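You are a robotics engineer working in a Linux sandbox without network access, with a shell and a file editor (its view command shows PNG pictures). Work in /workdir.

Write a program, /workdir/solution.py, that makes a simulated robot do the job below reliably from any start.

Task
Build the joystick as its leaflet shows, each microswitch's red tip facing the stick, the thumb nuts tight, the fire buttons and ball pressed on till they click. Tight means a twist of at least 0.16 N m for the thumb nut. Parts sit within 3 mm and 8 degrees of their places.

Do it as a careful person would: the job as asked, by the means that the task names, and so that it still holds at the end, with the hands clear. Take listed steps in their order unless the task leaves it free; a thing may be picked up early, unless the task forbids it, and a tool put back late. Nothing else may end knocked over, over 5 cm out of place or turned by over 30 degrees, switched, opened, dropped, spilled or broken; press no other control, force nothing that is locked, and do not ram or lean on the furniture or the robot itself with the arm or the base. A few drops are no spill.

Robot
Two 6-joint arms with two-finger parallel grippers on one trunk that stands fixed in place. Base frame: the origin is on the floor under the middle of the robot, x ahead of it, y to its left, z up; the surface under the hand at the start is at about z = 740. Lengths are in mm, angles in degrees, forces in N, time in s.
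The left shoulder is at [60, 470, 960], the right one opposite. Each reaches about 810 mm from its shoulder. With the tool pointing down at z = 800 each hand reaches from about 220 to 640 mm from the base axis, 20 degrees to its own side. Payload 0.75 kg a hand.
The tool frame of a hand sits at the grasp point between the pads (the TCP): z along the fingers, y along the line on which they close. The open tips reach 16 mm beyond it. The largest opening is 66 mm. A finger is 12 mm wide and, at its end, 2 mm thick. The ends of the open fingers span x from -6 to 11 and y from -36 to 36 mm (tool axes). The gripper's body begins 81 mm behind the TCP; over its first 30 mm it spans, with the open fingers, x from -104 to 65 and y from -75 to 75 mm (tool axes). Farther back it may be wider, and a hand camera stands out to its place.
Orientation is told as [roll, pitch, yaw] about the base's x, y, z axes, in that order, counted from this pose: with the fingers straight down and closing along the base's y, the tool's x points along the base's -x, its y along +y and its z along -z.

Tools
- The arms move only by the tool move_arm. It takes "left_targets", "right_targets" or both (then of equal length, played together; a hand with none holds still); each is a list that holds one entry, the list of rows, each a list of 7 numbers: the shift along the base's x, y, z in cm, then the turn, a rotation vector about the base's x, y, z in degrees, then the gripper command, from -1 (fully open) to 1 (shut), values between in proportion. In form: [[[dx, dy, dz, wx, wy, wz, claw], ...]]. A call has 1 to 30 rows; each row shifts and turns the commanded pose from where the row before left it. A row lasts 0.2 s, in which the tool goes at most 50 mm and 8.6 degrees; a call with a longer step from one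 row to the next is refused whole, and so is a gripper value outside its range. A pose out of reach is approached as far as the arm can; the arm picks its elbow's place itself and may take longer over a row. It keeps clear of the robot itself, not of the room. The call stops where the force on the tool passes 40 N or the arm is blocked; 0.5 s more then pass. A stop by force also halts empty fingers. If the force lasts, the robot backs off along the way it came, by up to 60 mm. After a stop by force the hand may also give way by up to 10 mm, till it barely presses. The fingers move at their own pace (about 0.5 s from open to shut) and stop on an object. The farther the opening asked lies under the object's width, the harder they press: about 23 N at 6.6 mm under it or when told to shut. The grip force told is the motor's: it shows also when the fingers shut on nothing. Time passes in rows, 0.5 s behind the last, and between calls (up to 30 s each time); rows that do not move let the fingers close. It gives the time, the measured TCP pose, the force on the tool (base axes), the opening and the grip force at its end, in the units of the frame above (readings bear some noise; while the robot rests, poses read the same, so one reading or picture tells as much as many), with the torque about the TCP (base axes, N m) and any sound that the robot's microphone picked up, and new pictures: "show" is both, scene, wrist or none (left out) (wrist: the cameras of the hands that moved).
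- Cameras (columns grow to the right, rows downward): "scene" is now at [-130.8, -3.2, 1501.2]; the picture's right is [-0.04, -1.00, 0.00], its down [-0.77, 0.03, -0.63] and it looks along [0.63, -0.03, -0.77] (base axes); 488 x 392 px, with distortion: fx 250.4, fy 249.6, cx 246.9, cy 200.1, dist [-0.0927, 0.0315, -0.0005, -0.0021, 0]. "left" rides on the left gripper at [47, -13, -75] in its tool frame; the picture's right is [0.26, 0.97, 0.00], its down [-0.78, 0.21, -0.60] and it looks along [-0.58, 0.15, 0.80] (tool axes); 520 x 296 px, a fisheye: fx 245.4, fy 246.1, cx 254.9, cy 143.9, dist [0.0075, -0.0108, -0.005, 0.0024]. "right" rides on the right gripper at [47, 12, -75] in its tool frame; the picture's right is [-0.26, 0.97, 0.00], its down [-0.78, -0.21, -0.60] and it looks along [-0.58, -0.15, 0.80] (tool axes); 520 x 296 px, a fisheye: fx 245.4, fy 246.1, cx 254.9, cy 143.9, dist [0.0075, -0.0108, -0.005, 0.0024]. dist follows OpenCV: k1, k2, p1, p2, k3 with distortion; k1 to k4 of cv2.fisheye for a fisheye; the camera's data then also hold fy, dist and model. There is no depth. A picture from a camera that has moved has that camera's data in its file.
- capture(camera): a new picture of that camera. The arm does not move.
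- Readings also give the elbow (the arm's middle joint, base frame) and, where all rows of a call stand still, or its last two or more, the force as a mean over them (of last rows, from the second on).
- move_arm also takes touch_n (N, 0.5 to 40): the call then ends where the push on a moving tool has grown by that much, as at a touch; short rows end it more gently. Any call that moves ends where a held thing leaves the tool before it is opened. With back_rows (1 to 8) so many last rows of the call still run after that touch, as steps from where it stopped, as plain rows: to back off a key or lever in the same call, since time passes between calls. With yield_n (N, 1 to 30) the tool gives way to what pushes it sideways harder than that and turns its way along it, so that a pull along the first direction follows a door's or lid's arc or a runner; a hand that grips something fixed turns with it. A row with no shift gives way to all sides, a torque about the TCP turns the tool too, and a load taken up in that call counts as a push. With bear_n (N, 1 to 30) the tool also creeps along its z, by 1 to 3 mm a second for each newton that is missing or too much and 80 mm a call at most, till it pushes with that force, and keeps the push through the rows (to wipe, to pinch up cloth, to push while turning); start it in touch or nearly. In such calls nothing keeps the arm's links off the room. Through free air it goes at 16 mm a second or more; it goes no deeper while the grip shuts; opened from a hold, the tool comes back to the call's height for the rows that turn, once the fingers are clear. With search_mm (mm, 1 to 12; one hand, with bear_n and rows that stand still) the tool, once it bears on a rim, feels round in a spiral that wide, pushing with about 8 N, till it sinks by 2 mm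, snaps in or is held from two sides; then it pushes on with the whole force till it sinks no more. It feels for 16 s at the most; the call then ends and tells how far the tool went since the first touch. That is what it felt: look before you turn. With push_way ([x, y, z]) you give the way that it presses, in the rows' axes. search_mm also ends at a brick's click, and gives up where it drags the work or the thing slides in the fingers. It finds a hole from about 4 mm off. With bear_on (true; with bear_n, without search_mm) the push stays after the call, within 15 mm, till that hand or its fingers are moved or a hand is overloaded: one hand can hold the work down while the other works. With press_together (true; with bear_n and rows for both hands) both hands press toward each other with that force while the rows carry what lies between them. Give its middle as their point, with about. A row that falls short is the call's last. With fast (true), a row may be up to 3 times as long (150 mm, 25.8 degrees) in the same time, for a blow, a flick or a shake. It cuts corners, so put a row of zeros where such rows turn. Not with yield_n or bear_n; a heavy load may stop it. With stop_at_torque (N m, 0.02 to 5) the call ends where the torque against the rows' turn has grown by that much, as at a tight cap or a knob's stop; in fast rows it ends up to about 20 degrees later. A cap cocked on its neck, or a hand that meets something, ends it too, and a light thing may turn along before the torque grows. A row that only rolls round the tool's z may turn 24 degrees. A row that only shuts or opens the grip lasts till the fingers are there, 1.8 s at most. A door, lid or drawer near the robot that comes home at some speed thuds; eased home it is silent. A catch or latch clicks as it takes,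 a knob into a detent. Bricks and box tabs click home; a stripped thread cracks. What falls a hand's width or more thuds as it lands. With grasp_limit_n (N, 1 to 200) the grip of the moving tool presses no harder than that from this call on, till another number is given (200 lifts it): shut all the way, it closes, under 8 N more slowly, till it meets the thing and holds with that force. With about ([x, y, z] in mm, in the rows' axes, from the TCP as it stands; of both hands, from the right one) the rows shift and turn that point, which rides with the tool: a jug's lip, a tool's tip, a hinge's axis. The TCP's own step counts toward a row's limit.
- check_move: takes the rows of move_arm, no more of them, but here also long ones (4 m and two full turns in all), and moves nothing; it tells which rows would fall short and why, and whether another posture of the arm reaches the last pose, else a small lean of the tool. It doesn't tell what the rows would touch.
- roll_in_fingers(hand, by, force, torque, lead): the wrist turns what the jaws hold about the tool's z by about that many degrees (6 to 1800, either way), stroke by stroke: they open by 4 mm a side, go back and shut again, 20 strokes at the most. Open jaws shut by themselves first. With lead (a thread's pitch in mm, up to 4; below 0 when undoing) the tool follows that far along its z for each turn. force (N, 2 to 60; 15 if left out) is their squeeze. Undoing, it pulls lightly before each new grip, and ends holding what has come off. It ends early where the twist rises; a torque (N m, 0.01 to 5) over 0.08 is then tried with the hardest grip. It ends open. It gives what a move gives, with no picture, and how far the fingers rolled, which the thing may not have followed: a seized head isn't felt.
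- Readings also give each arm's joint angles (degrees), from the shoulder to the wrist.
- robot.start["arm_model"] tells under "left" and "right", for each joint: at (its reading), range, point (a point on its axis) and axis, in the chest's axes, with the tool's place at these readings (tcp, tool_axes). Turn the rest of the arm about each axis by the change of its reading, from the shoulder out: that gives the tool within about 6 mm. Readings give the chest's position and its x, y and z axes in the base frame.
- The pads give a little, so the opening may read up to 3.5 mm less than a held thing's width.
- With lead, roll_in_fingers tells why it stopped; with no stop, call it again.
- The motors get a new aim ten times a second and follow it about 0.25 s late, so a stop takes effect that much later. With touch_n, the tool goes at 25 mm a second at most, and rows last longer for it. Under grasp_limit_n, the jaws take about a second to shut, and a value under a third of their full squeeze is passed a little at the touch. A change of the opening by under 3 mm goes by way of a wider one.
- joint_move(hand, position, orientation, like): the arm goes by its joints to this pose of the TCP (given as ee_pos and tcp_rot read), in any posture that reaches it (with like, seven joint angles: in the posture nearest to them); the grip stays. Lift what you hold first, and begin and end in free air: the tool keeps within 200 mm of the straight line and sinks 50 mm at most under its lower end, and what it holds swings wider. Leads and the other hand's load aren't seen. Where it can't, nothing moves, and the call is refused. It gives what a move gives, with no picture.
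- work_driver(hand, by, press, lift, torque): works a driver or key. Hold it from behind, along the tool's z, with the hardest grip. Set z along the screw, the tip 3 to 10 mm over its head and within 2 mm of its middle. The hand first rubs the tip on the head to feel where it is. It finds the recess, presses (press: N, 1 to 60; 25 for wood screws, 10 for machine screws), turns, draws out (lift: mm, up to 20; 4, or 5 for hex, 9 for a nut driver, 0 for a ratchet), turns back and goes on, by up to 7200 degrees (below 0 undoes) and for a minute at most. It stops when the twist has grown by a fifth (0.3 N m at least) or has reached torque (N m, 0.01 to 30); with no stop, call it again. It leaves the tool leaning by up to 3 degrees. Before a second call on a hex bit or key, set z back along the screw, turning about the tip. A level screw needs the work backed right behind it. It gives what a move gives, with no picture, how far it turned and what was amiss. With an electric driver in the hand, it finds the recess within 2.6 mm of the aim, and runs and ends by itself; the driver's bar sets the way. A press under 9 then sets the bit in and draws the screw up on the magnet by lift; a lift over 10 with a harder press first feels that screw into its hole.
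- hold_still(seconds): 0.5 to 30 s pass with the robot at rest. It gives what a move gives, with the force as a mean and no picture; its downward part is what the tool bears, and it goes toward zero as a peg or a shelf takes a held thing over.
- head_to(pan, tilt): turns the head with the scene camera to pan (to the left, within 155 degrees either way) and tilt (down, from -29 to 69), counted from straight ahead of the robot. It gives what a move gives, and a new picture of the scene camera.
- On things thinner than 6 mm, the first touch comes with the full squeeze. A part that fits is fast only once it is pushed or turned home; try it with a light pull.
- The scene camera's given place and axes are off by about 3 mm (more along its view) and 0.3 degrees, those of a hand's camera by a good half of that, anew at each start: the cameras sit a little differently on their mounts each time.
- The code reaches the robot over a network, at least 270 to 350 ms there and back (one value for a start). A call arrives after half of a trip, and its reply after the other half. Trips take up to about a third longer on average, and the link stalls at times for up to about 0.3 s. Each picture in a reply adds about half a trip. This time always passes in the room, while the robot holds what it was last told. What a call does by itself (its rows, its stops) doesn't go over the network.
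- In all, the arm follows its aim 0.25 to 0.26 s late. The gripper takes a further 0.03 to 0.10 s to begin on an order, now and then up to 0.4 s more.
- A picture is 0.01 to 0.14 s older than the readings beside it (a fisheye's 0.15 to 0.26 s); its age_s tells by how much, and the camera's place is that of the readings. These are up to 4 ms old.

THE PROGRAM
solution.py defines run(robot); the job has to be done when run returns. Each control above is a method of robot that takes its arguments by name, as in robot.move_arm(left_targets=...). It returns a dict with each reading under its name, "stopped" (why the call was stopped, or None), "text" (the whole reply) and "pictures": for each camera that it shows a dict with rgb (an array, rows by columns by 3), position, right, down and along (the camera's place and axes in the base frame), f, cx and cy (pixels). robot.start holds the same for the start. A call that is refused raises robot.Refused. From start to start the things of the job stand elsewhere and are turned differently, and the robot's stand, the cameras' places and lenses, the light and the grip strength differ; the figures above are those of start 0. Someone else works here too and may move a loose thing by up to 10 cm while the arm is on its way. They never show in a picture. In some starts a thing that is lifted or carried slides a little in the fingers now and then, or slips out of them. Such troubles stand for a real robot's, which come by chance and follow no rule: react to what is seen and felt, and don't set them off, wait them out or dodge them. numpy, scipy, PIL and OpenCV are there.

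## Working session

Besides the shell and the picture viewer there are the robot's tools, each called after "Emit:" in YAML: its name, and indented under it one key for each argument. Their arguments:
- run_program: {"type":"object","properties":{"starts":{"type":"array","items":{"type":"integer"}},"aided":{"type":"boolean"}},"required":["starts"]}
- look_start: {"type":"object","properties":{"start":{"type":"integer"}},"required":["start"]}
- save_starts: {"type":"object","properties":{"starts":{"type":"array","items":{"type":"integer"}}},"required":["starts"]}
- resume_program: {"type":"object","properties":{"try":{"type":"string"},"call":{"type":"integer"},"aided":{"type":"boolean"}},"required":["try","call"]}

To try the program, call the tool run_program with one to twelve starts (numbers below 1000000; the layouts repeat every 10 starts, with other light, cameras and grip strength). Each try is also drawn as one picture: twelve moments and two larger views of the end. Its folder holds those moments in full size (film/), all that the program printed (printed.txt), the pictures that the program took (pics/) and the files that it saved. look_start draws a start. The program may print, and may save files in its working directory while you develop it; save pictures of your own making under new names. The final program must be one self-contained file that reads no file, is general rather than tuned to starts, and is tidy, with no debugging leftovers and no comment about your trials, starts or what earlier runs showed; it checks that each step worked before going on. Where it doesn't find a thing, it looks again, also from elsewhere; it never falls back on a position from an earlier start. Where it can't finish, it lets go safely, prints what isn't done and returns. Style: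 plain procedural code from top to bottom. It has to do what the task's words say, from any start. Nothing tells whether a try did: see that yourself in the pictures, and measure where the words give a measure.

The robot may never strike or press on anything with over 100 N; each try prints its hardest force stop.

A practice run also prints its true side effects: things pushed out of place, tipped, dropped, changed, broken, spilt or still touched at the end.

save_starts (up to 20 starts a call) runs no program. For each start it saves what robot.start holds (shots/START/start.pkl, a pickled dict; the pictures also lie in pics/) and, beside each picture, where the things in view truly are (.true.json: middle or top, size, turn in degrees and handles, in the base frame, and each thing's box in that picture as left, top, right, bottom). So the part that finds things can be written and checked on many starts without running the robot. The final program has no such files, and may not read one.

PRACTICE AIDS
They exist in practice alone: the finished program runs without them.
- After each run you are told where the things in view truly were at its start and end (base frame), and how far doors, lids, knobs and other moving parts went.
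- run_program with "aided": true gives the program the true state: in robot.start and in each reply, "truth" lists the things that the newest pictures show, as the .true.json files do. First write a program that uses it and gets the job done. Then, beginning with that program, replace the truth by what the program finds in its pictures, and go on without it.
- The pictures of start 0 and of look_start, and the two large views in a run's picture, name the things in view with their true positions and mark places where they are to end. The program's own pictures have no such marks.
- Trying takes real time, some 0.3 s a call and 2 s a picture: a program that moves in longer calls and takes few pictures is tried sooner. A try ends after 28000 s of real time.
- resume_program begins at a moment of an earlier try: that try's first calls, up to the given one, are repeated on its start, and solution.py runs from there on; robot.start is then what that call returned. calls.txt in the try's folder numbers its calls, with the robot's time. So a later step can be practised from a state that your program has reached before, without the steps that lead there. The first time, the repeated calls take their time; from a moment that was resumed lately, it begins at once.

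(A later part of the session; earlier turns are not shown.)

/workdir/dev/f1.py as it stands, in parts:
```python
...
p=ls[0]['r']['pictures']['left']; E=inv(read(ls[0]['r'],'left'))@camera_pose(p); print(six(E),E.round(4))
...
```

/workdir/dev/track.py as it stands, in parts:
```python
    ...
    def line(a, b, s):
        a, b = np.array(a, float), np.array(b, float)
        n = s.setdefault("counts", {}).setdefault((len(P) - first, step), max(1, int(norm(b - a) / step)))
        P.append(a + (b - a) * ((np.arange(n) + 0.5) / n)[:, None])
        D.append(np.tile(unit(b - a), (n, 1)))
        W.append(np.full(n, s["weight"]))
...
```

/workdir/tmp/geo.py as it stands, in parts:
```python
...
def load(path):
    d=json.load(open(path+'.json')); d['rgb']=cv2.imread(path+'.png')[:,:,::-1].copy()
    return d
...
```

```bash
cd /workdir; cat dev/arm0.py dev/m2.py dev/m3.py dev/calib.py dev/mont.py
```

```text
import pickle
JOINTS=[0,1,3,4,5,6]; DOWN=np.diag([-1.,1,-1]); S={}
def fk(h,q,jac=False):
    st=S['start']; m=st['arm_model'][h]; T=frame(st['chest position']); T[:3,:3]=np.array(st['chest axes']).T; ax=[];pt=[]
    for k,j in enumerate(JOINTS):
        a=unit(np.array(m['axis'][j])); p=np.array(m['point'][j]); ax.append(T[:3,:3]@a); pt.append(apply(T,p))
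        T=T@frame(p,a*(q[k]-m['at'][j]))@frame(-p)
    E=frame(m['tcp']); E[:3,:3]=Rot.from_matrix(np.array(m['tool_axes']).T).as_matrix(); T=T@E
    if jac: return T,np.array([np.r_[np.cross(a,T[:3,3]-p)*np.pi/180,a] for a,p in zip(ax,pt)]).T
    return T
def read(h,r=None):
    r=r or S['r']; T=frame(r[h+'_ee_pos']); T[:3,:3]=Rot.from_euler('xyz',r[h+'_tcp_rot'],degrees=True).as_matrix()@DOWN; return T
def diff(A,B): return np.r_[A[:3,3]-B[:3,3],Rot.from_matrix(A[:3,:3]@B[:3,:3].T).as_rotvec(degrees=True)]
def ik(h,T,q):
    q=np.array(q,float)
    for i in range(40):
        F,J=fk(h,q,True); e=diff(T,F); d=np.linalg.solve(J.T@J+1e-3*np.eye(6),J.T@e); q+=d*min(1,15/(np.abs(d).max()+1e-9))
        if np.abs(e).max()<.002: break
    return q
def qread(h): return ik(h,read(h),np.array(S['r'][h+'_joint angles'])[JOINTS])
def down(p,e):
    T=frame(p); T[:3,:3]=Rot.from_euler('xyz',e,degrees=True).as_matrix()@DOWN; return T
def begin(robot):
    S.update(robot=robot,start=robot.start,r=robot.start,log=[],Q={},C={},claw={'left':-1,'right':-1})
    for h in ('left','right'): S['Q'][h]=qread(h); S['C'][h]=read(h)
def play(h,qs,tag='',show='none',**kw):
    for k in range(0,len(qs),30):
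        rows=[]
        for q in qs[k:k+30]:
            T=fk(h,q); d=diff(T,S['C'][h]); rows.append([*(d[:3]/10),*d[3:],S['claw'][h]]); S['C'][h]=T; S['Q'][h]=np.array(q)
        r=S['r']=S['robot'].move_arm(**{h+'_targets':[rows]},show=show if k+30>=len(qs) else 'none',**kw)
    if r['stopped'] or 'out of reach' in r['text']: print(tag,r['stopped'],[x for x in r['text'].split('\n') if 'reach' in x])
    S['log'].append(dict(tag=tag,h=h,qc=S['Q'][h].copy(),q=qread(h),r=r))
    return r
def toq(h,q,rest=1,**kw):
    q0=S['Q'][h]; n=1
    while True:
        qs=[q0+(q-q0)*i/n for i in range(n+1)]; Ts=[fk(h,x) for x in qs]; d=np.array([diff(a,b) for a,b in zip(Ts[1:],Ts)])
        m=max(np.linalg.norm(d[:,:3],axis=1).max()/40,np.linalg.norm(d[:,3:],axis=1).max()/8.3)
        if m<=1: break
        n=max(n+1,int(n*m))
    return play(h,qs[1:]+[q]*rest,**kw)
def seed(h,p,yaw):
    s=1 if h=='left' else -1; az=np.degrees(np.arctan2(p[1]-470*s,p[0]-60)); return [-s*az,30,70,0,80,((s*(yaw-az))+180)%360-180]
def goto(h,p,e,**kw): return toq(h,ik(h,down(p,e),seed(h,p,e[2])),**kw)
from calib import *
def model(P):
    g=type('G',(),P); S=[block(0,0,92,55,0,g.H,BLACK,hole=(g.fx,g.fy),corner=7),block(0,0,g.gx,g.gy,g.fz-1,g.fz,SHINY,corner=3),block(0,0,g.fx+.1,g.fy+.1,1,2,(26,25,26),weight=0)]
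    S.append(rod(g.sx,0,g.ro,g.fz,g.hr,CREAM,hole=g.ri))
    for c,s in ((1,0),(0,1),(-1,0),(0,-1)):
        x,y,hx,hy=(g.a+g.b)/2,(g.c+g.d)/2,(g.b-g.a)/2,(g.d-g.c)/2
        S.append(block(g.sx+c*x-s*y,s*x+c*y,hx if c else hy,hy if c else hx,g.fz,g.hp,CREAM))
        for x,y in ((g.p1x,g.p1y),(g.p2x,g.p2y)): S.append(rod(g.sx+c*x-s*y,s*x+c*y,g.pr,g.hp,g.ph,STEEL,weight=.5))
    for k in (-1,1):
        S+=[rod(g.sx+k*g.px,0,g.rq,g.fz,g.hq,CREAM),rod(g.sx+k*g.px,0,g.rq2,g.hq,g.hq2,STEEL,weight=.5),rod(k*g.qx,0,g.rp,g.fz,g.hpost,BLACK),rod(k*g.qx,0,g.rs,g.hpost,g.hs,STEEL,weight=.5)]
    return S
if __name__=='__main__':
    P=dict(sx=-18.9,a=14.1,b=28.7,c=-7.8,d=20.1,hp=17.5,px=46.4,hq=28,fz=6.5,gx=86.4,gy=49.5,fx=89,fy=52,H=38.4,qx=82,ro=13.3,ri=11,hr=11,p1x=16,p1y=-5,p2x=26.3,p2y=17.2,pr=1.2,ph=23,rq=4.5,rq2=2.3,hq2=36,rp=5,hpost=37,rs=2.5,hs=48)
    D='/workdir/runs/004_start0/'; W=frame([365,152,740],[0,0,-120]); pics=[];Ts=[]
    T0=pickle.load(open('../tmp/T.pkl','rb'))
    for i in range(9):
        p=getpic(D+f'case{i}.pkl'); openmask(p,'left'); T=inv(camera_pose(p))@W
        T=T0[f'case{i}']@frame([0,0,6]) if f'case{i}' in T0 else T@frame([-6,-3,2],[-2,1.5,0])
        T,q,_=fit(p,model(P),T,[10]*3+[4]*3,reaches=(8,6,5,4,3)); print(i,round(q,2),six(inv(W)@camera_pose(p)@T).round(1)); pics.append(p);Ts.append(T)
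    P,Ts=bundle(model,P,[],pics,Ts,reaches=(4,4,3,3,2,2,2))
    for p,T in zip(pics,Ts): print(six(inv(W)@camera_pose(p)@T).round(1))
    pickle.dump((P,Ts),open('../tmp/caseP.pkl','wb'))
    ims=[draw(pics[i],[(model(P),Ts[i])],2.6,(90,0,440,250)) for i in (3,4,5,8)]
    cv2.imwrite('../tmp/a.png',np.vstack([np.hstack(ims[:2]),np.hstack(ims[2:])]))
from calib import *
np.set_printoptions(suppress=True,linewidth=200,precision=1)
GREY,RED,DARK,BRASS,BLUE,ORANGE,YELLOW,WOOD,PLATE=(85,82,83),(200,60,55),(15,15,15),(150,140,90),(50,90,160),(225,110,45),(220,180,35),(175,135,80),(125,122,128)
def switch(P):
    g=type('G',(),P); return [block(0,0,g.hx,14,0,g.H,GREY,corner=1.2),rod(-g.ax,-g.ay,g.r,g.H-1,g.H+.02,DARK),rod(g.ax,g.ay,g.r,g.H-1,g.H+.02,DARK),block(g.mx,g.my,g.mh,g.mh,g.H-1,g.H+.02,RED),
      block(-g.hx-g.tl/2,g.ty,g.tl/2,g.tw,g.t0,g.t1,RED),block(g.c1,18,g.cw,4,g.cz-.3,g.cz+.3,BRASS,weight=.3),block(g.c2,18,g.cw,4,g.cz-.3,g.cz+.3,BRASS,weight=.3)]
def bush(P):
    g=type('G',(),P); return [rod(0,0,10,0,g.H,BLUE,hole=g.r)]
def nut(P):
    g=type('G',(),P); return [rod(0,0,12,0,g.H,BRASS,hole=g.r)]
def washer(P):
    g=type('G',(),P); return [rod(0,0,18,0,g.t,CREAM,hole=g.r),rod(0,0,g.R,g.t,g.H,CREAM,hole=g.r)]
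def button(P):
    g=type('G',(),P); return [rod(0,0,g.r0,0,g.h0,ORANGE),rod(0,0,14.5,g.h0,g.h1,ORANGE),rod(0,0,g.r2,g.h1,g.H,ORANGE)]
def gate(P):
    g=type('G',(),P); return [block(0,0,54,g.hy,0,g.H,YELLOW,hole=(g.s,g.s),corner=3)]+[rod(k*g.px,0,g.r,g.H-1,g.H+.02,DARK) for k in (-1,1)]
def shaft(P):
    g=type('G',(),P); return [rod(0,0,g.R,g.c0,g.c1,CREAM),rod(0,0,g.r,g.c1,g.h,(130,125,115)),rod(0,0,g.r2,g.h,80,(130,125,115)),rod(0,0,g.rs,0,g.c0,WOOD)]
def cover(P):
    g=type('G',(),P); return [block(0,0,92,55,0,g.t,PLATE,corner=7),rod(g.sx,0,g.R,g.t,g.H,BLACK,hole=g.r)]+[rod(k*79,0,g.rh,g.t-1,g.t+.02,DARK,weight=.3) for k in (-1,1)]+[s for x,y in ((g.b1x,g.b1y),(g.b2x,g.b2y)) for s in (rod(x,y,g.bo,g.t-1,g.t+.02,BLACK),rod(x,y,g.bi,g.t-1,g.t+.04,TABLE_COLOUR))]
D='/workdir/runs/004_start0/'
jobs=dict(switch=(switch,dict(hx=8,H=10,ax=5,ay=11,r=1.5,mx=-4.5,my=-6,mh=2,tl=2,ty=-6,tw=2,t0=2,t1=7,c1=-3,c2=3,cw=1.4,cz=5),frame([449,321,740],[0,0,-61])@frame([1,-4,0]),['sw0','sw1','sw2','sw3','sw4']),
 bush=(bush,dict(H=12,r=4.5),frame([506,42,740]),['bush1','nut0','nut1','btn0']),
 nut=(nut,dict(H=15,r=3),frame([536,89,740]),['nut0','nut1','btn0','btn1']),
 washer=(washer,dict(t=1.5,r=5,R=9,H=11),frame([436,-190,740]),['wash0','wash1','cover0']),
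 button=(button,dict(r0=12,h0=18,h1=22,r2=11,H=29),frame([583,193,740]),['gate1','case0','case4']),
 gate=(gate,dict(hy=15,H=6,s=6.5,px=46,r=2.8),frame([632,294,758],[0,0,-79]),['gate0','gate1']),
 shaft=(shaft,dict(R=9,c0=10,c1=20,r=4,h=70,r2=3,rs=8),frame([671,302,748]),['gate0','gate1']),
 cover=(cover,dict(t=3,sx=-18,R=18,r=7,H=14,rh=3,b1x=44,b1y=24,b2x=44,b2y=-24,bo=16,bi=12),frame([618,-105,740],[0,0,-92]),['cover0','cover1']))
if __name__=='__main__':
  ims=[]
  for name,(f,P,W,ns) in jobs.items():
    pics=[];Ts=[]
    for n in ns:
        p=getpic(D+n+'.pkl'); h=list(p['r']['pictures'])[0]; openmask(p,h); best=None
        for dx in (-8,0,8):
          for dy in (-8,0,8):
            T,q,_=fit(p,f(P),inv(camera_pose(p))@frame([dx,dy,0])@W,[8,8,5,2,2,4],reaches=(10,6,3,2),step=1.2)
            if best is None or q>best[1]: best=T,q
        pics.append(p);Ts.append(best[0]); print(n,round(best[1],2),end='; ')
    print(name); P,Ts=bundle(f,P,[],pics,Ts,reaches=(4,3,3,2,2,2),step=.8,psig=2)
    for p,T in list(zip(pics,Ts))[:2 if name!='switch' else 3]:
        uv=project(p,apply(T,outline(f(P),inv(T)[:3,3],2)[0])); c=(uv.min(0)+uv.max(0))/2; r=(uv.max(0)-uv.min(0)).max()/2+6
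        s=180/r; im=draw(p,[(f(P),T)],s); im=cv2.getRectSubPix(im,(360,360),tuple(c*s)); ims.append(im)
  while len(ims)%5: ims.append(ims[0]*0)
  cv2.imwrite('../tmp/a.png',np.vstack([np.hstack(ims[i:i+5]) for i in range(0,len(ims),5)]))
from track import *
import pickle
from scipy.optimize import least_squares
def getpic(path,cam=None):
    r=pickle.load(open(path,'rb')); p=r['pictures'][cam] if cam else list(r['pictures'].values())[0]
    p['smooth']=cv2.GaussianBlur(p['rgb'].astype(np.float32),(0,0),0.6); p['r']=r
    return p
def openmask(p,hand):
    m=np.ones(p['rgb'].shape[:2],np.uint8)
    if hand=='left':
        L=[(0,0),(282,0),(325,295),(308,325),(130,195),(0,200)]; R=[(884,0),(700,0),(570,345),(572,390),(884,370)]
    else:
        L=[(0,0),(170,0),(325,340),(325,385),(0,370)]; R=[(884,0),(595,0),(560,290),(575,322),(760,190),(884,190)]
    for q in (L,R): cv2.fillPoly(m,[np.array([(519-x/1.7,295-y/1.7) for x,y in q]).round().astype(np.int32)],0)
    p['free']=cv2.erode(m,np.ones((5,5),np.uint8))
def draw(p,items,s=3,crop=None,g=0.7):
    im=(255*(p['rgb'][:,:,::-1]/255.)**g).astype(np.uint8); im=cv2.resize(im,None,fx=s,fy=s,interpolation=cv2.INTER_CUBIC)
    for k,(solids,T) in enumerate(items):
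        _,P,w,ac,ch,sh=visible_edges(p,solids,T,[it for j,it in enumerate(items) if j!=k],1.5)
        for u in project(p,apply(T,P)): cv2.circle(im,tuple((((u+.5)*s-.5)*16).round().astype(int)),16,[(0,255,0),(255,0,255),(0,255,255),(255,255,0)][k%4],-1,cv2.LINE_AA,4)
    if crop: im=im[int(crop[1]*s):int(crop[3]*s),int(crop[0]*s):int(crop[2]*s)]
    return im
def bundle(model,P,fixed,pics,Ts,reaches=(4,3,2,2,2),step=1.5,psig=3.0,others=None):
    names=[k for k in P if k not in fixed]; P=dict(P); P0=dict(P); Ts=list(Ts); m=len(names)
    for reach in reaches:
        sol=model(P); rows=[];rhs=[];ws=[]
        for i,(p,T) in enumerate(zip(pics,Ts)):
            idx,X,w,ac,ch,sh=visible_edges(p,sol,T,others[i] if others else (),step)
            uv=project(p,apply(T,X)); shift,st=find_edges(p,uv,ac,ch,sh,reach)
            J=np.zeros((len(X),m+6*len(pics)))
            for j,k in enumerate(names):
                s2=model({**P,k:P[k]+.001})
                for a,b in zip(s2,sol): a['counts']=b.get('counts',{})
                X2=outline(s2,inv(T)[:3,3],step)[0][idx]
                J[:,j]=((project(p,apply(T,X2))-uv)*ac).sum(1)/.001
            for j,e in enumerate(.01*np.eye(6)): J[:,m+6*i+j]=((project(p,apply(T@frame(e[:3],e[3:]),X))-uv)*ac).sum(1)/.01
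            rows.append(J);rhs.append(shift);ws.append(w*np.clip((st-3)/12,0,1))
        J=np.vstack(rows);b=np.concatenate(rhs);w0=np.concatenate(ws);x=np.zeros(J.shape[1])
        K=np.diag([1/psig**2]*m+[1/20**2]*(6*len(pics))); off=np.r_[[P[k]-P0[k] for k in names],np.zeros(6*len(pics))]
        for sc in np.geomspace(reach,max(.5,.2*reach),6):
            w=w0/(1+((b-J@x)/sc)**2)**2*4; H=J.T@(J*w[:,None])+K; x=np.linalg.solve(H,J.T@(w*b)-K@off)
        for j,k in enumerate(names): P[k]+=x[j]
        Ts=[T@frame(x[m+6*i:][:3],x[m+6*i+3:][:3]) for i,T in enumerate(Ts)]
    sd=np.sqrt(np.diag(np.linalg.inv(H)))
    print(' '.join(f'{k}={P[k]:.2f}({sd[j]:.2f})' for j,k in enumerate(names)),'med',np.median(np.abs(b-J@x)[w0>.5]).round(3))
    return P,Ts
import sys,pickle,cv2,numpy as np
def pic(path):
    if path.endswith('.png'): return cv2.imread(path)
    r=pickle.load(open(path,'rb')); p=list(r['pictures'].values())[0]; return p['rgb'][:,:,::-1].copy()
if __name__=='__main__':
    import argparse
    a=argparse.ArgumentParser(); a.add_argument('d'); a.add_argument('n',nargs='+'); a.add_argument('-s',type=float,default=1.7); a.add_argument('-c',type=int,default=2)
    a.add_argument('-r',default=None); a.add_argument('-o',default='/workdir/tmp/a.png'); a.add_argument('-g',type=float,default=1.0); a.add_argument('-f',type=int,default=1)
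    a=a.parse_args(); ims=[]
    for n in a.n:
        im=pic(f'{a.d}/{n}' + ('' if '.' in n else '.pkl'))
        if a.r: x0,y0,x1,y1=map(int,a.r.split(',')); im=im[y0:y1,x0:x1]
        if a.f: im=im[::-1,::-1]
        im=(255*(im/255.)**a.g).astype(np.uint8)
        im=cv2.resize(im,None,fx=a.s,fy=a.s,interpolation=cv2.INTER_CUBIC)
        cv2.putText(im,n[-22:],(3,14),0,0.5,(0,255,255),1); ims.append(im)
    while len(ims)%a.c: ims.append(ims[0]*0)
    cv2.imwrite(a.o,np.vstack([np.hstack(ims[i:i+a.c]) for i in range(0,len(ims),a.c)]))
```

View /workdir/start0/pics/000_scene.png

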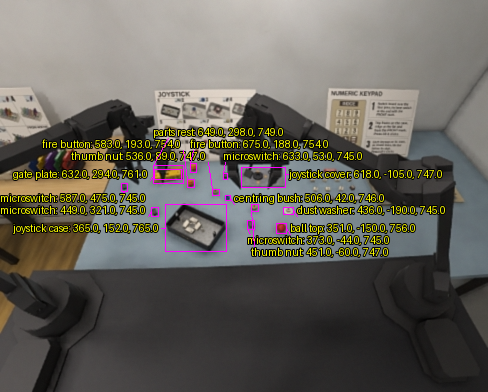

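```bash
cd /workdir; ls shots/0 shots/0/pics; python3 -c "
import json,glob
for s in range(10):
    d=json.load(open(glob.glob(f'shots/{s}/pics/*scene*.true.json')[0]))
    if s==0: print(json.dumps(d)[:2500])
"; ls runs/004_start0 | head -50; python3 -c "
import pickle
P,_=pickle.load(open('tmp/caseP.pkl','rb')); print({k:round(v,2) for k,v in P.items()})"
```

```text
shots/0:
pics
start.pkl

shots/0/pics:
000_left.json
000_left.png
000_left.true.json
000_right.json
000_right.png
000_right.true.json
000_scene.json
000_scene.png
000_scene.true.json
{"time_s": 0.0, "things": [{"name": "joystick case", "centre": [365.0, 152.0, 765.0], "size": [184.0, 110.0, 51.0], "yaw": -120.0, "tilt": 0, "foot_top_z": [740.0, 791.0], "box": [165, 204, 226, 251]}, {"name": "centring bush", "centre": [506.0, 42.0, 746.0], "size": [20.0, 20.0, 12.0], "yaw": 173.0, "tilt": 0, "foot_top_z": [740.0, 752.0], "box": [225, 195, 230, 200]}, {"name": "microswitch", "centre": [373.0, -44.0, 745.0], "size": [18.0, 36.0, 10.0], "yaw": 110.0, "tilt": 0, "foot_top_z": [740.0, 750.0], "box": [247, 220, 254, 229]}, {"name": "microswitch", "centre": [449.0, 321.0, 745.0], "size": [18.0, 36.0, 10.0], "yaw": -61.0, "tilt": 0, "foot_top_z": [740.0, 750.0], "box": [151, 207, 158, 216]}, {"name": "microswitch", "centre": [587.0, 475.0, 745.0], "size": [18.0, 36.0, 10.0], "yaw": -64.0, "tilt": 0, "foot_top_z": [740.0, 750.0], "box": [121, 183, 127, 191]}, {"name": "microswitch", "centre": [633.0, 53.0, 745.0], "size": [18.0, 36.0, 10.0], "yaw": -82.0, "tilt": 0, "foot_top_z": [740.0, 750.0], "box": [223, 173, 227, 179]}, {"name": "stick shaft", "centre": [671.0, 302.0, 788.0], "size": [18.0, 18.0, 80.0], "yaw": -79.0, "tilt": 0, "foot_top_z": [748.0, 828.0]}, {"name": "gate plate", "centre": [632.0, 294.0, 761.0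], "size": [108.0, 30.0, 6.0], "yaw": -79.0, "tilt": 0, "foot_top_z": [758.0, 764.0], "box": [154, 169, 181, 179]}, {"name": "joystick cover", "centre": [618.0, -105.0, 747.0], "size": [184.0, 110.0, 14.0], "yaw": -92.0, "tilt": 0, "foot_top_z": [740.0, 754.0], "box": [241, 167, 285, 187]}, {"name": "dust washer", "centre": [436.0, -190.0, 745.0], "size": [36.0, 36.0, 11.0], "yaw": -69.0, "tilt": 0, "foot_top_z": [740.0, 751.0], "box": [283, 207, 293, 214]}, {"name": "thumb nut", "centre": [536.0, 89.0, 747.0], "size": [24.0, 24.0, 15.0], "yaw": 77.0, "tilt": 0, "foot_top_z": [740.0, 755.0], "box": [212, 189, 219, 195]}, {"name": "fire button", "centre": [675.0, 188.0, 754.0], "size": [29.0, 29.0, 29.0], "yaw": -32.0, "tilt": 0, "foot_top_z": [740.0, 769.0], "box": [190, 163, 196, 172]}, {"name": "thumb nut", "centre": [451.0, -60.0, 747.0], "size": [24.0, 24.0, 15.0], "yaw": 41.0, "tilt": 0, "foot_top_z": [740.0, 755.0], "box": [251, 204, 258, 211]}, {"name": "fire button", "centre": [583.0, 193.0, 754.0], "size": [29.0, 29.0, 29.0], "yaw": 83.0, "tilt": 0, "foot_top_z": [740.0, 769.0], "box": [187, 179, 194, 187]}, {"name": "ball top", "centre": [351.0, -150.0, 756.0], "size": [35.0, 35.0, 32.0], "yaw": 14.0, "tilt": 0, "foot_top_z"
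ball0.pkl
btn0.pkl
btn1.pkl
bush0.pkl
bush1.pkl
calls.txt
case0.pkl
case1.pkl
case2.pkl
case3.pkl
case4.pkl
case5.pkl
case6.pkl
case7.pkl
case8.pkl
cover0.pkl
cover1.pkl
film
film.png
gate0.pkl
gate1.pkl
leaf0.pkl
leaf1.pkl
leaf2.pkl
leaf3.pkl
leaf4.pkl
leaf5.pkl
leaf6.pkl
nut0.pkl
nut1.pkl
pics
printed.txt
solution.py
sw0.pkl
sw1.pkl
sw2.pkl
sw3.pkl
sw4.pkl
wash0.pkl
wash1.pkl
{'sx': np.float64(-18.01), 'a': np.float64(13.88), 'b': np.float64(28.41), 'c': np.float64(-7.99), 'd': np.float64(19.97), 'hp': np.float64(17.11), 'px': np.float64(46.09), 'hq': np.float64(27.87), 'fz': np.float64(5.56), 'gx': np.float64(87.06), 'gy': np.float64(49.91), 'fx': np.float64(89.17), 'fy': np.float64(52.14), 'H': np.float64(36.96), 'qx': np.float64(79.16), 'ro': np.float64(13.09), 'ri': np.float64(10.51), 'hr': np.float64(10.25), 'p1x': np.float64(15.53), 'p1y': np.float64(-5.0), 'p2x': np.float64(25.44), 'p2y': np.float64(17.03), 'pr': np.float64(1.1), 'ph': np.float64(22.53), 'rq': np.float64(4.35), 'rq2': np.float64(2.3), 'hq2': np.float64(35.44), 'rp': np.float64(5.24), 'hpost': np.float64(37.16), 'rs': np.float64(2.78), 'hs': np.float64(49.3)}
```

```bash
cd /workdir; cat > dev/lay.py <<'E'
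import json,glob,numpy as np,cv2
ims=[]
for s in range(10):
    d=json.load(open(f'shots/{s}/pics/000_scene.true.json'))['things']
    im=np.full((420,900,3),255,np.uint8)
    P=lambda x,y:(int(450-y*.72),int(400-(x-220)*.72))
    for sy in (470,-470):
        cv2.circle(im,P(60,sy),int(560*.72),(200,200,200),1); cv2.circle(im,P(60,sy),int(700*.72),(230,230,230),1)
    for t in d:
        c=t['centre']; sz=t['size']; a=np.radians(t.get('yaw',0)); R=np.array([[np.cos(a),-np.sin(a)],[np.sin(a),np.cos(a)]])
        pts=[P(*(c[:2]+R@np.array([i*sz[0]/2,j*sz[1]/2]))) for i,j in ((1,1),(1,-1),(-1,-1),(-1,1))]
        n=t['name']; col={'joystick case':(0,0,0),'microswitch':(0,0,255),'centring bush':(255,0,0),'thumb nut':(0,150,150),'fire button':(0,120,255),'ball top':(120,0,200),'dust washer':(150,150,0),'joystick cover':(100,100,100),'gate plate':(0,200,230)}.get(n,(0,180,0))
        cv2.polylines(im,[np.array(pts)],True,col,2)
        if n=='joystick case':
            cv2.line(im,P(*c[:2]),P(*(c[:2]+R@[80,0])),col,1); print(s,c[:2],t['yaw'],round(min(np.hypot(c[0]-60,c[1]-470),np.hypot(c[0]-60,c[1]+470))))
    cv2.putText(im,str(s),(5,25),0,1,(0,0,0),2); cv2.rectangle(im,(0,0),(899,419),(0,0,0)); ims.append(cv2.resize(im,None,fx=.8,fy=.8,interpolation=cv2.INTER_AREA))
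cv2.imwrite('tmp/a.png',np.vstack([np.hstack(ims[i:i+2]) for i in range(0,10,2)]))
print(sorted(set(t['name'] for t in d)))
E
python3 dev/lay.py
```

```text
0 [365.0, 152.0] -120.0 441
1 [567.0, -64.0] -91.0 650
2 [560.0, 75.0] 23.0 637
3 [364.0, -24.0] 123.0 540
4 [549.0, -72.0] -112.0 630
5 [475.0, 161.0] 92.0 517
6 [608.0, -92.0] 28.0 666
7 [577.0, 145.0] 173.0 611
8 [430.0, 142.0] 15.0 494
9 [582.0, 62.0] 179.0 663
['ball top', 'centring bush', 'dust washer', 'eight keycap', 'fire button', 'gate plate', 'joystick case', 'joystick cover', 'microswitch', 'stick shaft', 'thumb nut']
```

View /workdir/tmp/a.png

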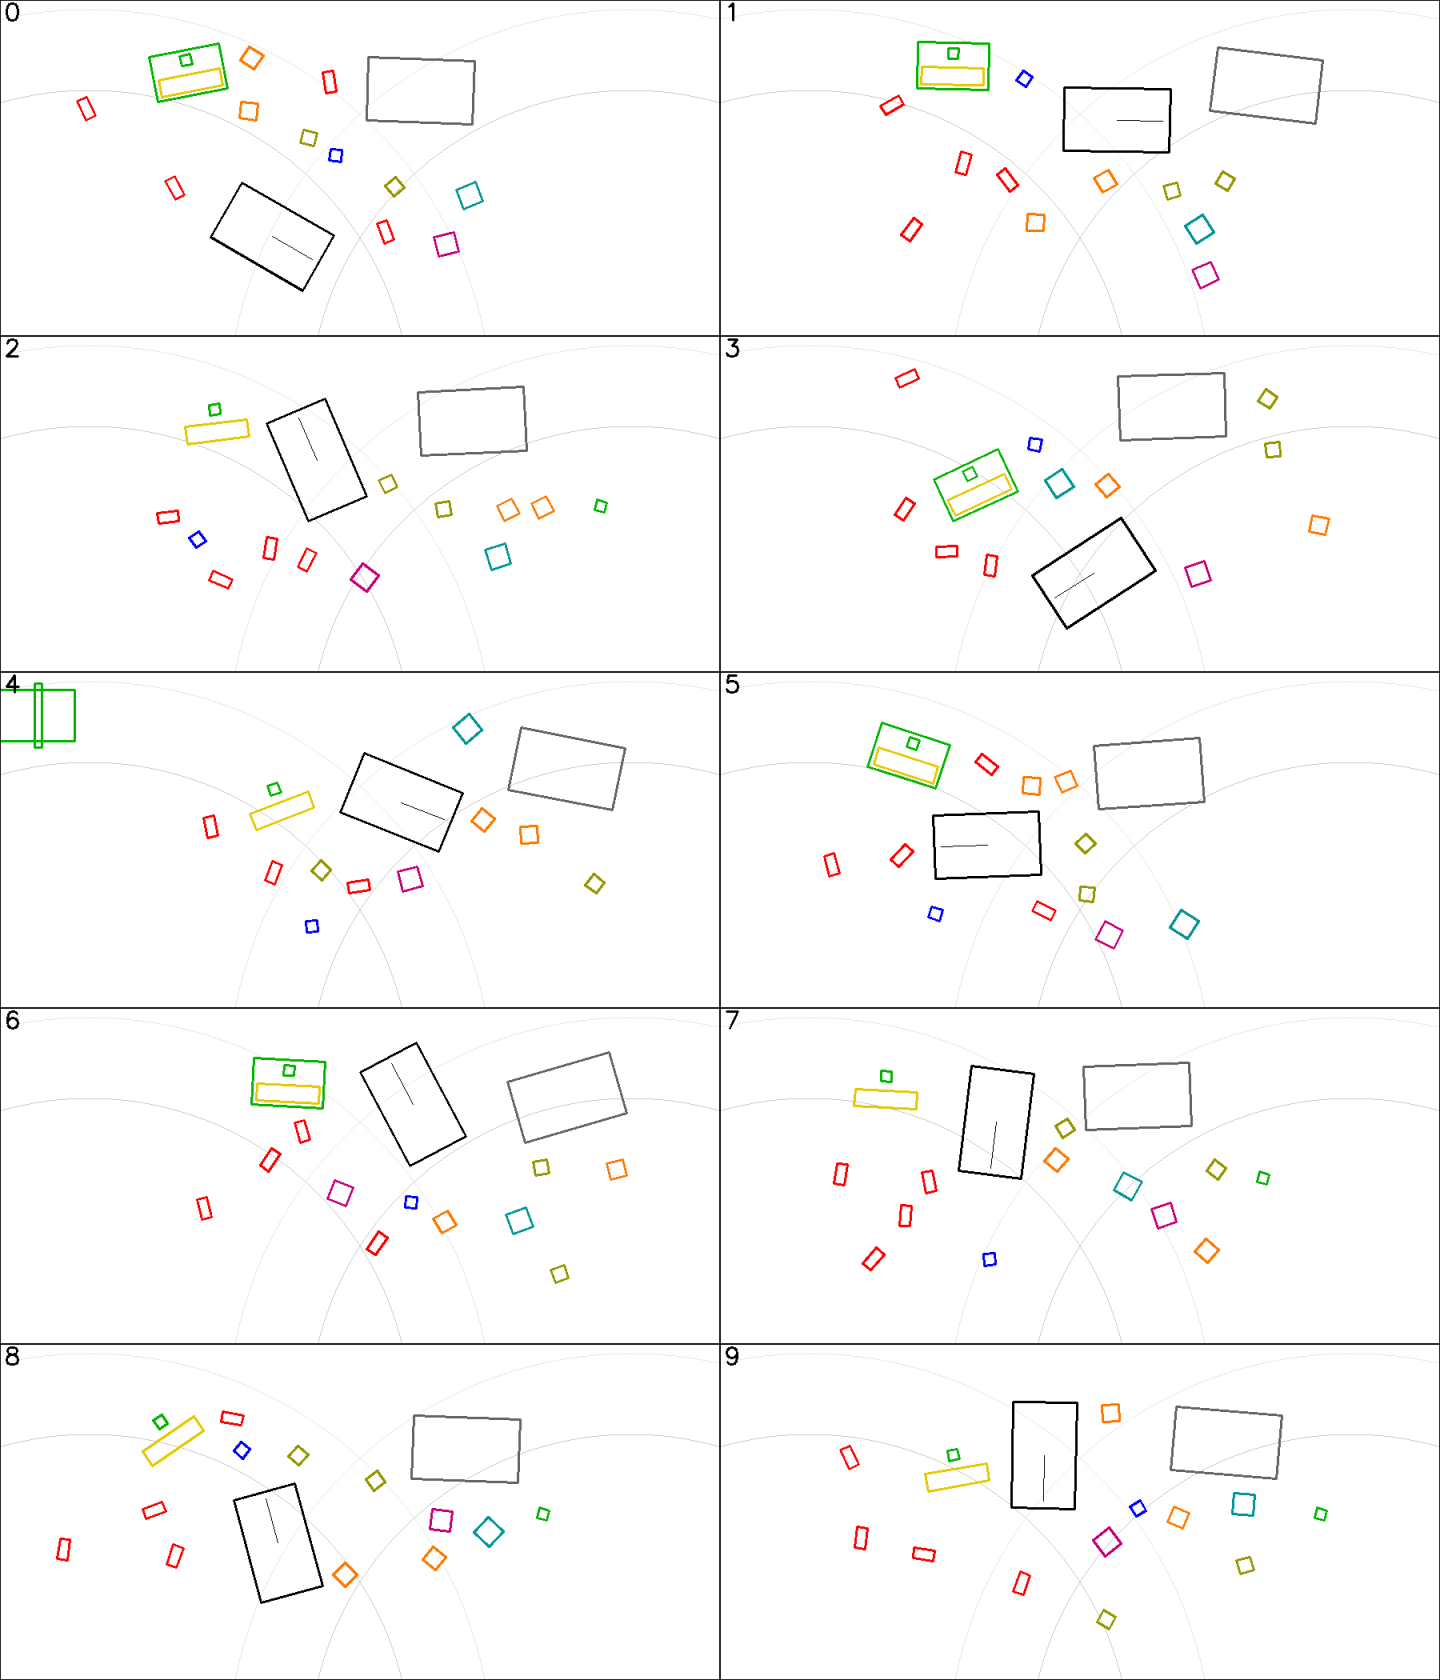

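```bash
cd /workdir; python3 -c "
import pickle,numpy as np
np.set_printoptions(suppress=True,precision=2,linewidth=160)
for s in (0,3):
  st=pickle.load(open(f'shots/{s}/start.pkl','rb'))
  print(st['chest position'],st['chest axes'])
for s in range(10):
  st=pickle.load(open(f'shots/{s}/start.pkl','rb')); print(s,st['chest position'],st['left_ee_pos'],st['right_ee_pos'],st['head pan, tilt'],[ (round(p['f']),) for p in st['pictures'].values()])
st=pickle.load(open(f'shots/0/start.pkl','rb'))
for h in ('left','right'):
  m=st['arm_model'][h]
  for k,v in m.items(): print(h,k,np.array(v).tolist())
print(st['pictures']['left'].keys())
"; cat dev/f1.py | head -40; cat dev/e2.py
```

```text
[0.1, 0.0, 959.9] [[1.0, 0.0, 0.0], [0.0, 1.0, 0.0], [0.0, 0.0, 1.0]]
[-0.1, -0.1, 960.2] [[1.0, 0.0, 0.0], [0.0, 1.0, 0.0], [0.0, 0.0, 1.0]]
0 [0.1, 0.0, 959.9] [345.6, 236.1, 1028.9] [287.0, -41.5, 1060.1] [-2.4, 50.7] [(250,), (245,), (245,)]
1 [0.2, -0.0, 960.0] [371.1, 192.7, 996.6] [328.9, -132.5, 1052.9] [-3.1, 60.4] [(226,), (245,), (245,)]
2 [0.0, -0.0, 959.9] [333.8, 119.7, 1035.0] [327.2, -134.9, 1018.1] [-1.4, 42.1] [(233,), (245,), (245,)]
3 [-0.1, -0.1, 960.2] [318.6, 155.7, 1024.4] [329.5, -129.6, 1041.1] [-0.5, 50.6] [(243,), (245,), (245,)]
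4 [-0.1, -0.0, 960.0] [334.1, 706.7, 979.9] [269.1, -108.4, 1069.7] [-2.7, 55.4] [(222,), (245,), (245,)]
5 [0.2, -0.1, 960.1] [353.7, 223.8, 1044.0] [283.9, -58.4, 1049.9] [12.9, 55.2] [(260,), (245,), (245,)]
6 [0.0, 0.1, 959.9] [348.7, 60.9, 1013.2] [381.8, -233.7, 1021.2] [0.1, 42.3] [(202,), (245,), (245,)]
7 [0.1, -0.1, 960.0] [368.2, 198.2, 1036.5] [345.6, -76.3, 1016.9] [9.2, 56.7] [(213,), (245,), (245,)]
8 [-0.0, 0.0, 960.1] [356.5, 262.6, 1021.2] [351.7, -36.5, 955.9] [0.5, 61.1] [(209,), (245,), (245,)]
9 [0.0, -0.1, 959.9] [260.5, 128.1, 1083.8] [315.0, -161.3, 1059.4] [-0.6, 50.2] [(202,), (245,), (245,)]
left at [39.36, 2.5, 0.0, 92.97, -0.07, 85.11, 39.27]
left range [[-175.0, 175.0], [-104.0, 70.0], [0.0, 0.0], [2.0, 178.0], [-175.0, 175.0], [-105.0, 126.0], [-175.0, 175.0]]
left point [[60.0, 470.0, -48.0], [60.0, 470.0, 0.0], [60.0, 470.0, 0.0], [116.1, 424.0, 297.1], [270.1, 297.7, 278.0], [347.0, 234.5, 268.5], [346.3, 235.3, 163.8]]
left axis [[0.0, 0.0, -1.0], [0.6342, 0.7731, 0.0], [0.0, 0.0, 0.0], [0.6342, 0.7731, 0.0], [-0.7696, 0.6314, 0.0954], [0.6343, 0.7731, 0.0013], [0.0071, -0.0075, 0.9999]]
left slides [False, False, False, False, False, False, False]
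left tcp [345.7, 236.0, 68.8]
left tool_axes [[-1.0, 0.0009, 0.0063], [0.0009, 1.0, 0.0075], [-0.0063, 0.0075, -1.0]]
right at [62.06, 28.42, 0.0, 49.2, 0.06, 103.31, 62.01]
right range [[-175.0, 175.0], [-104.0, 70.0], [0.0, 0.0], [2.0, 178.0], [-175.0, 175.0], [-105.0, 126.0], [-175.0, 175.0]]
right point [[60.0, -470.0, -48.1], [60.0, -470.0, 0.0], [60.0, -470.0, 0.0], [151.4, -297.6, 235.5], [243.0, -125.0, 278.4], [288.7, -38.7, 299.8], [287.8, -40.2, 195.1]]
right axis [[0.0, 0.0, 1.0], [-0.8834, 0.4685, 0.0], [0.0, 0.0, 0.0], [-0.8834, 0.4685, 0.0], [0.4576, 0.8629, 0.2144], [-0.8835, 0.4683, 0.001], [-0.0084, -0.0138, -0.9999]]
right slides [False, False, False, False, False, False, False]
right tcp [287.1, -41.5, 100.1]
right tool_axes [[-1.0, -0.0002, 0.0077], [-0.0003, 0.9999, -0.0138], [-0.0076, -0.0138, -0.9999]]
dict_keys(['position', 'right', 'down', 'along', 'f', 'cx', 'cy', 'fy', 'dist', 'model', 'age_s', 'rgb'])
from calib import *
from k1 import read
np.set_printoptions(suppress=True,linewidth=200,precision=1)
L=pickle.load(open('../runs/005_start3/log.pkl','rb'))
ls=[L[i] for i in (174,175,176,177,178)]
p=ls[0]['r']['pictures']['left']; E=inv(read(ls[0]['r'],'left'))@camera_pose(p); print(six(E),E.round(4))
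pr=L[356]['r']['pictures']['right']; print(( inv(read(L[356]['r'],'right'))@camera_pose(pr)).round(4))
ws=[l['r']['left_gripper_width'] for l in ls]
pts={'tipnear':[(-1,0,317,119),(-1,1,358,127),(-1,2,393,135),(-1,3,422,141),(-1,4,461,151),(1,0,591,187),(1,1,556,176),(1,2,524,168),(1,3,498,160)],
'tipfar':[(-1,0,313,156),(-1,1,354,160),(1,0,575,219),(1,1,539,209),(1,2,509,202),(1,3,484,195)],
'holeapex':[(-1,0,280,179),(-1,1,330,187),(-1,2,370,195),(1,0,608,252),(1,1,568,243),(1,2,534,234),(1,3,505,227)],
'holebase':[(-1,0,157,465),(-1,1,218,487),(-1,2,270,502)],
'notch':[(-1,0,158,188),(-1,1,236,207),(-1,2,305,223),(1,0,750,317),(1,1,705,305),(1,2,660,298),(1,3,612,288)],
'knuck':[(-1,0,112,166),(-1,1,187,184),(-1,2,277,201),(-1,3,358,214),(1,0,800,319),(1,1,765,310),(1,2,725,300),(1,3,685,288)],
'knuckout':[(-1,1,50,149),(-1,2,105,156),(-1,3,160,167),(-1,4,255,186),(1,0,848,324),(1,1,820,316),(1,2,800,311),(1,3,775,305),(1,4,720,290)],
'knuckside':[(-1,2,24,270),(-1,3,76,285),(-1,4,177,320),(1,0,880,380),(1,1,860,375),(1,2,836,370),(1,3,815,367),(1,4,772,365)],
'backedge':[(-1,0,85,156),(-1,1,140,165),(-1,2,190,174),(-1,3,248,182)]}
for k,o in pts.items():
    def res(v): return np.concatenate([project(p,apply(inv(E),[v[0],s*(ws[i]/2+v[1]),v[2]]))-((np.array([u,w])+.5)/1.75-.5) for s,i,u,w in o])
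    r=least_squares(res,[5,0,-10]); print(k,r.x,np.abs(r.fun).max().round(1))
for i,u in enumerate((617,573,535,501)):
    d=apply(E,rays(p,[((u+.5)/1.75-.5,295)]))[0]-E[:3,3]; t=(ws[i]/2-E[1,3])/d[1]; print(E[:3,3]+t*d)
def run(robot):
    begin(robot); log=[]
    th=[t for t in robot.start['truth'] if t['name']=='joystick case'][0]; c=np.array(th['centre']); c[2]=750
    cmd={h:list(pose(h)) for h in ['left','right']}
    def rows(h,rs,claw=-1,show='none',tag=''):
        r=note(robot.move_arm(**{h+'_targets':[[[x[0]/10,x[1]/10,x[2]/10,x[3],x[4],x[5],claw] for x in rs]]},show=show))
        for x in rs: cmd[h]=[cmd[h][0]+np.array(x[:3]),Rot.from_rotvec(x[3:6],degrees=True)*cmd[h][1]]
        log.append(dict(tag=tag,h=h,cp=cmd[h][0].copy(),cR=cmd[h][1].as_matrix(),r=r))
        if r['stopped'] or 'short' in r['text']: print(tag,r['text'][:300])
        return r
    def to(h,p,e,**kw):
        R=Rot.from_euler('xyz',e,degrees=True) if not isinstance(e,Rot) else e
        dp=np.array(p)-cmd[h][0]; dr=(R*cmd[h][1].inv()).as_rotvec(degrees=True)
        n=int(max(np.linalg.norm(dp)/35,np.linalg.norm(dr)/8))+1
        while n>28: rows(h,[list(dp/n)+list(dr/n)]*20); dp=dp*(n-20)/n; dr=dr*(n-20)/n; n-=20
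        return rows(h,[list(dp/n)+list(dr/n)]*n+[[0]*6],**kw)
    def view(h,pt,dist,e,**kw):
        R=Rot.from_euler('xyz',e,degrees=True); T=R.as_matrix()@np.diag([-1.,1,-1]); s=-1 if h=='left' else 1
        cc=np.array([47,13*s,-75.]); d=-cc/np.linalg.norm(cc)
        return to(h,np.array(pt)-T@(cc+d*dist),R,show='wrist',**kw)
    for h,o,s in (('left','right',1),('right','left',-1)):
        to(o,[300,-330*s,1000],[0,0,0])
        for yaw in (-50,20,80,-120):
            view(h,c,175,[0,0,yaw*s],tag='cal')
        for e in ([0,-25,-50*s],[15,-10,-50*s],[-15,-10,-50*s],[0,-20,0]):
            view(h,c,185,e,tag='cal')
        view(h,c,300,[0,-10,-50*s],tag='cal')
        view(h,c,165,[0,0,-40*s],tag='cal')
        for ax in range(6):
            u=np.zeros(6); u[ax]=2 if ax<3 else 1
            for sg in [1]*6+[-1]*12+[1]*6:
                rows(h,[sg*u],tag=f'step{ax}')
            
        for ax in range(3):
            for sg in (1,-1,-1,1):
                u=np.zeros(6); u[ax]=14*sg; rows(h,[u/2,u/2,0*u],tag='back',show='wrist')
        for k in range(5): log.append(dict(tag='creep',h=h,cp=cmd[h][0].copy(),cR=cmd[h][1].as_matrix(),r=note(robot.hold_still(seconds=2))))
        to(h,[300,330*s,900],[0,0,0])
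        to(h,[330,330*s,960],[0,-80,0])
        for cl in (-1,-0.4,0.1,0.5,1): rows(h,[[0]*6]*4,claw=cl,show='wrist',tag='fing')
    pickle.dump(log,open('log.pkl','wb'))
```

```bash
cd /workdir/dev; cat > f2.py <<'E'
import pickle,cv2,numpy as np
L=pickle.load(open('../runs/005_start3/log.pkl','rb'))
ims=[]
for i,h in ((174,'left'),(176,'left'),(177,'left'),(178,'left')):
    im=L[i]['r']['pictures'][h]['rgb'][:,:,::-1]
    im=(255*(im/255.)**.55).astype(np.uint8); ims.append(cv2.resize(im,None,fx=1.75,fy=1.75,interpolation=cv2.INTER_CUBIC))
cv2.imwrite('../tmp/a.png',np.vstack([np.hstack(ims[:2]),np.hstack(ims[2:])]))
E
python3 f2.py
```

```text
(no output)
```

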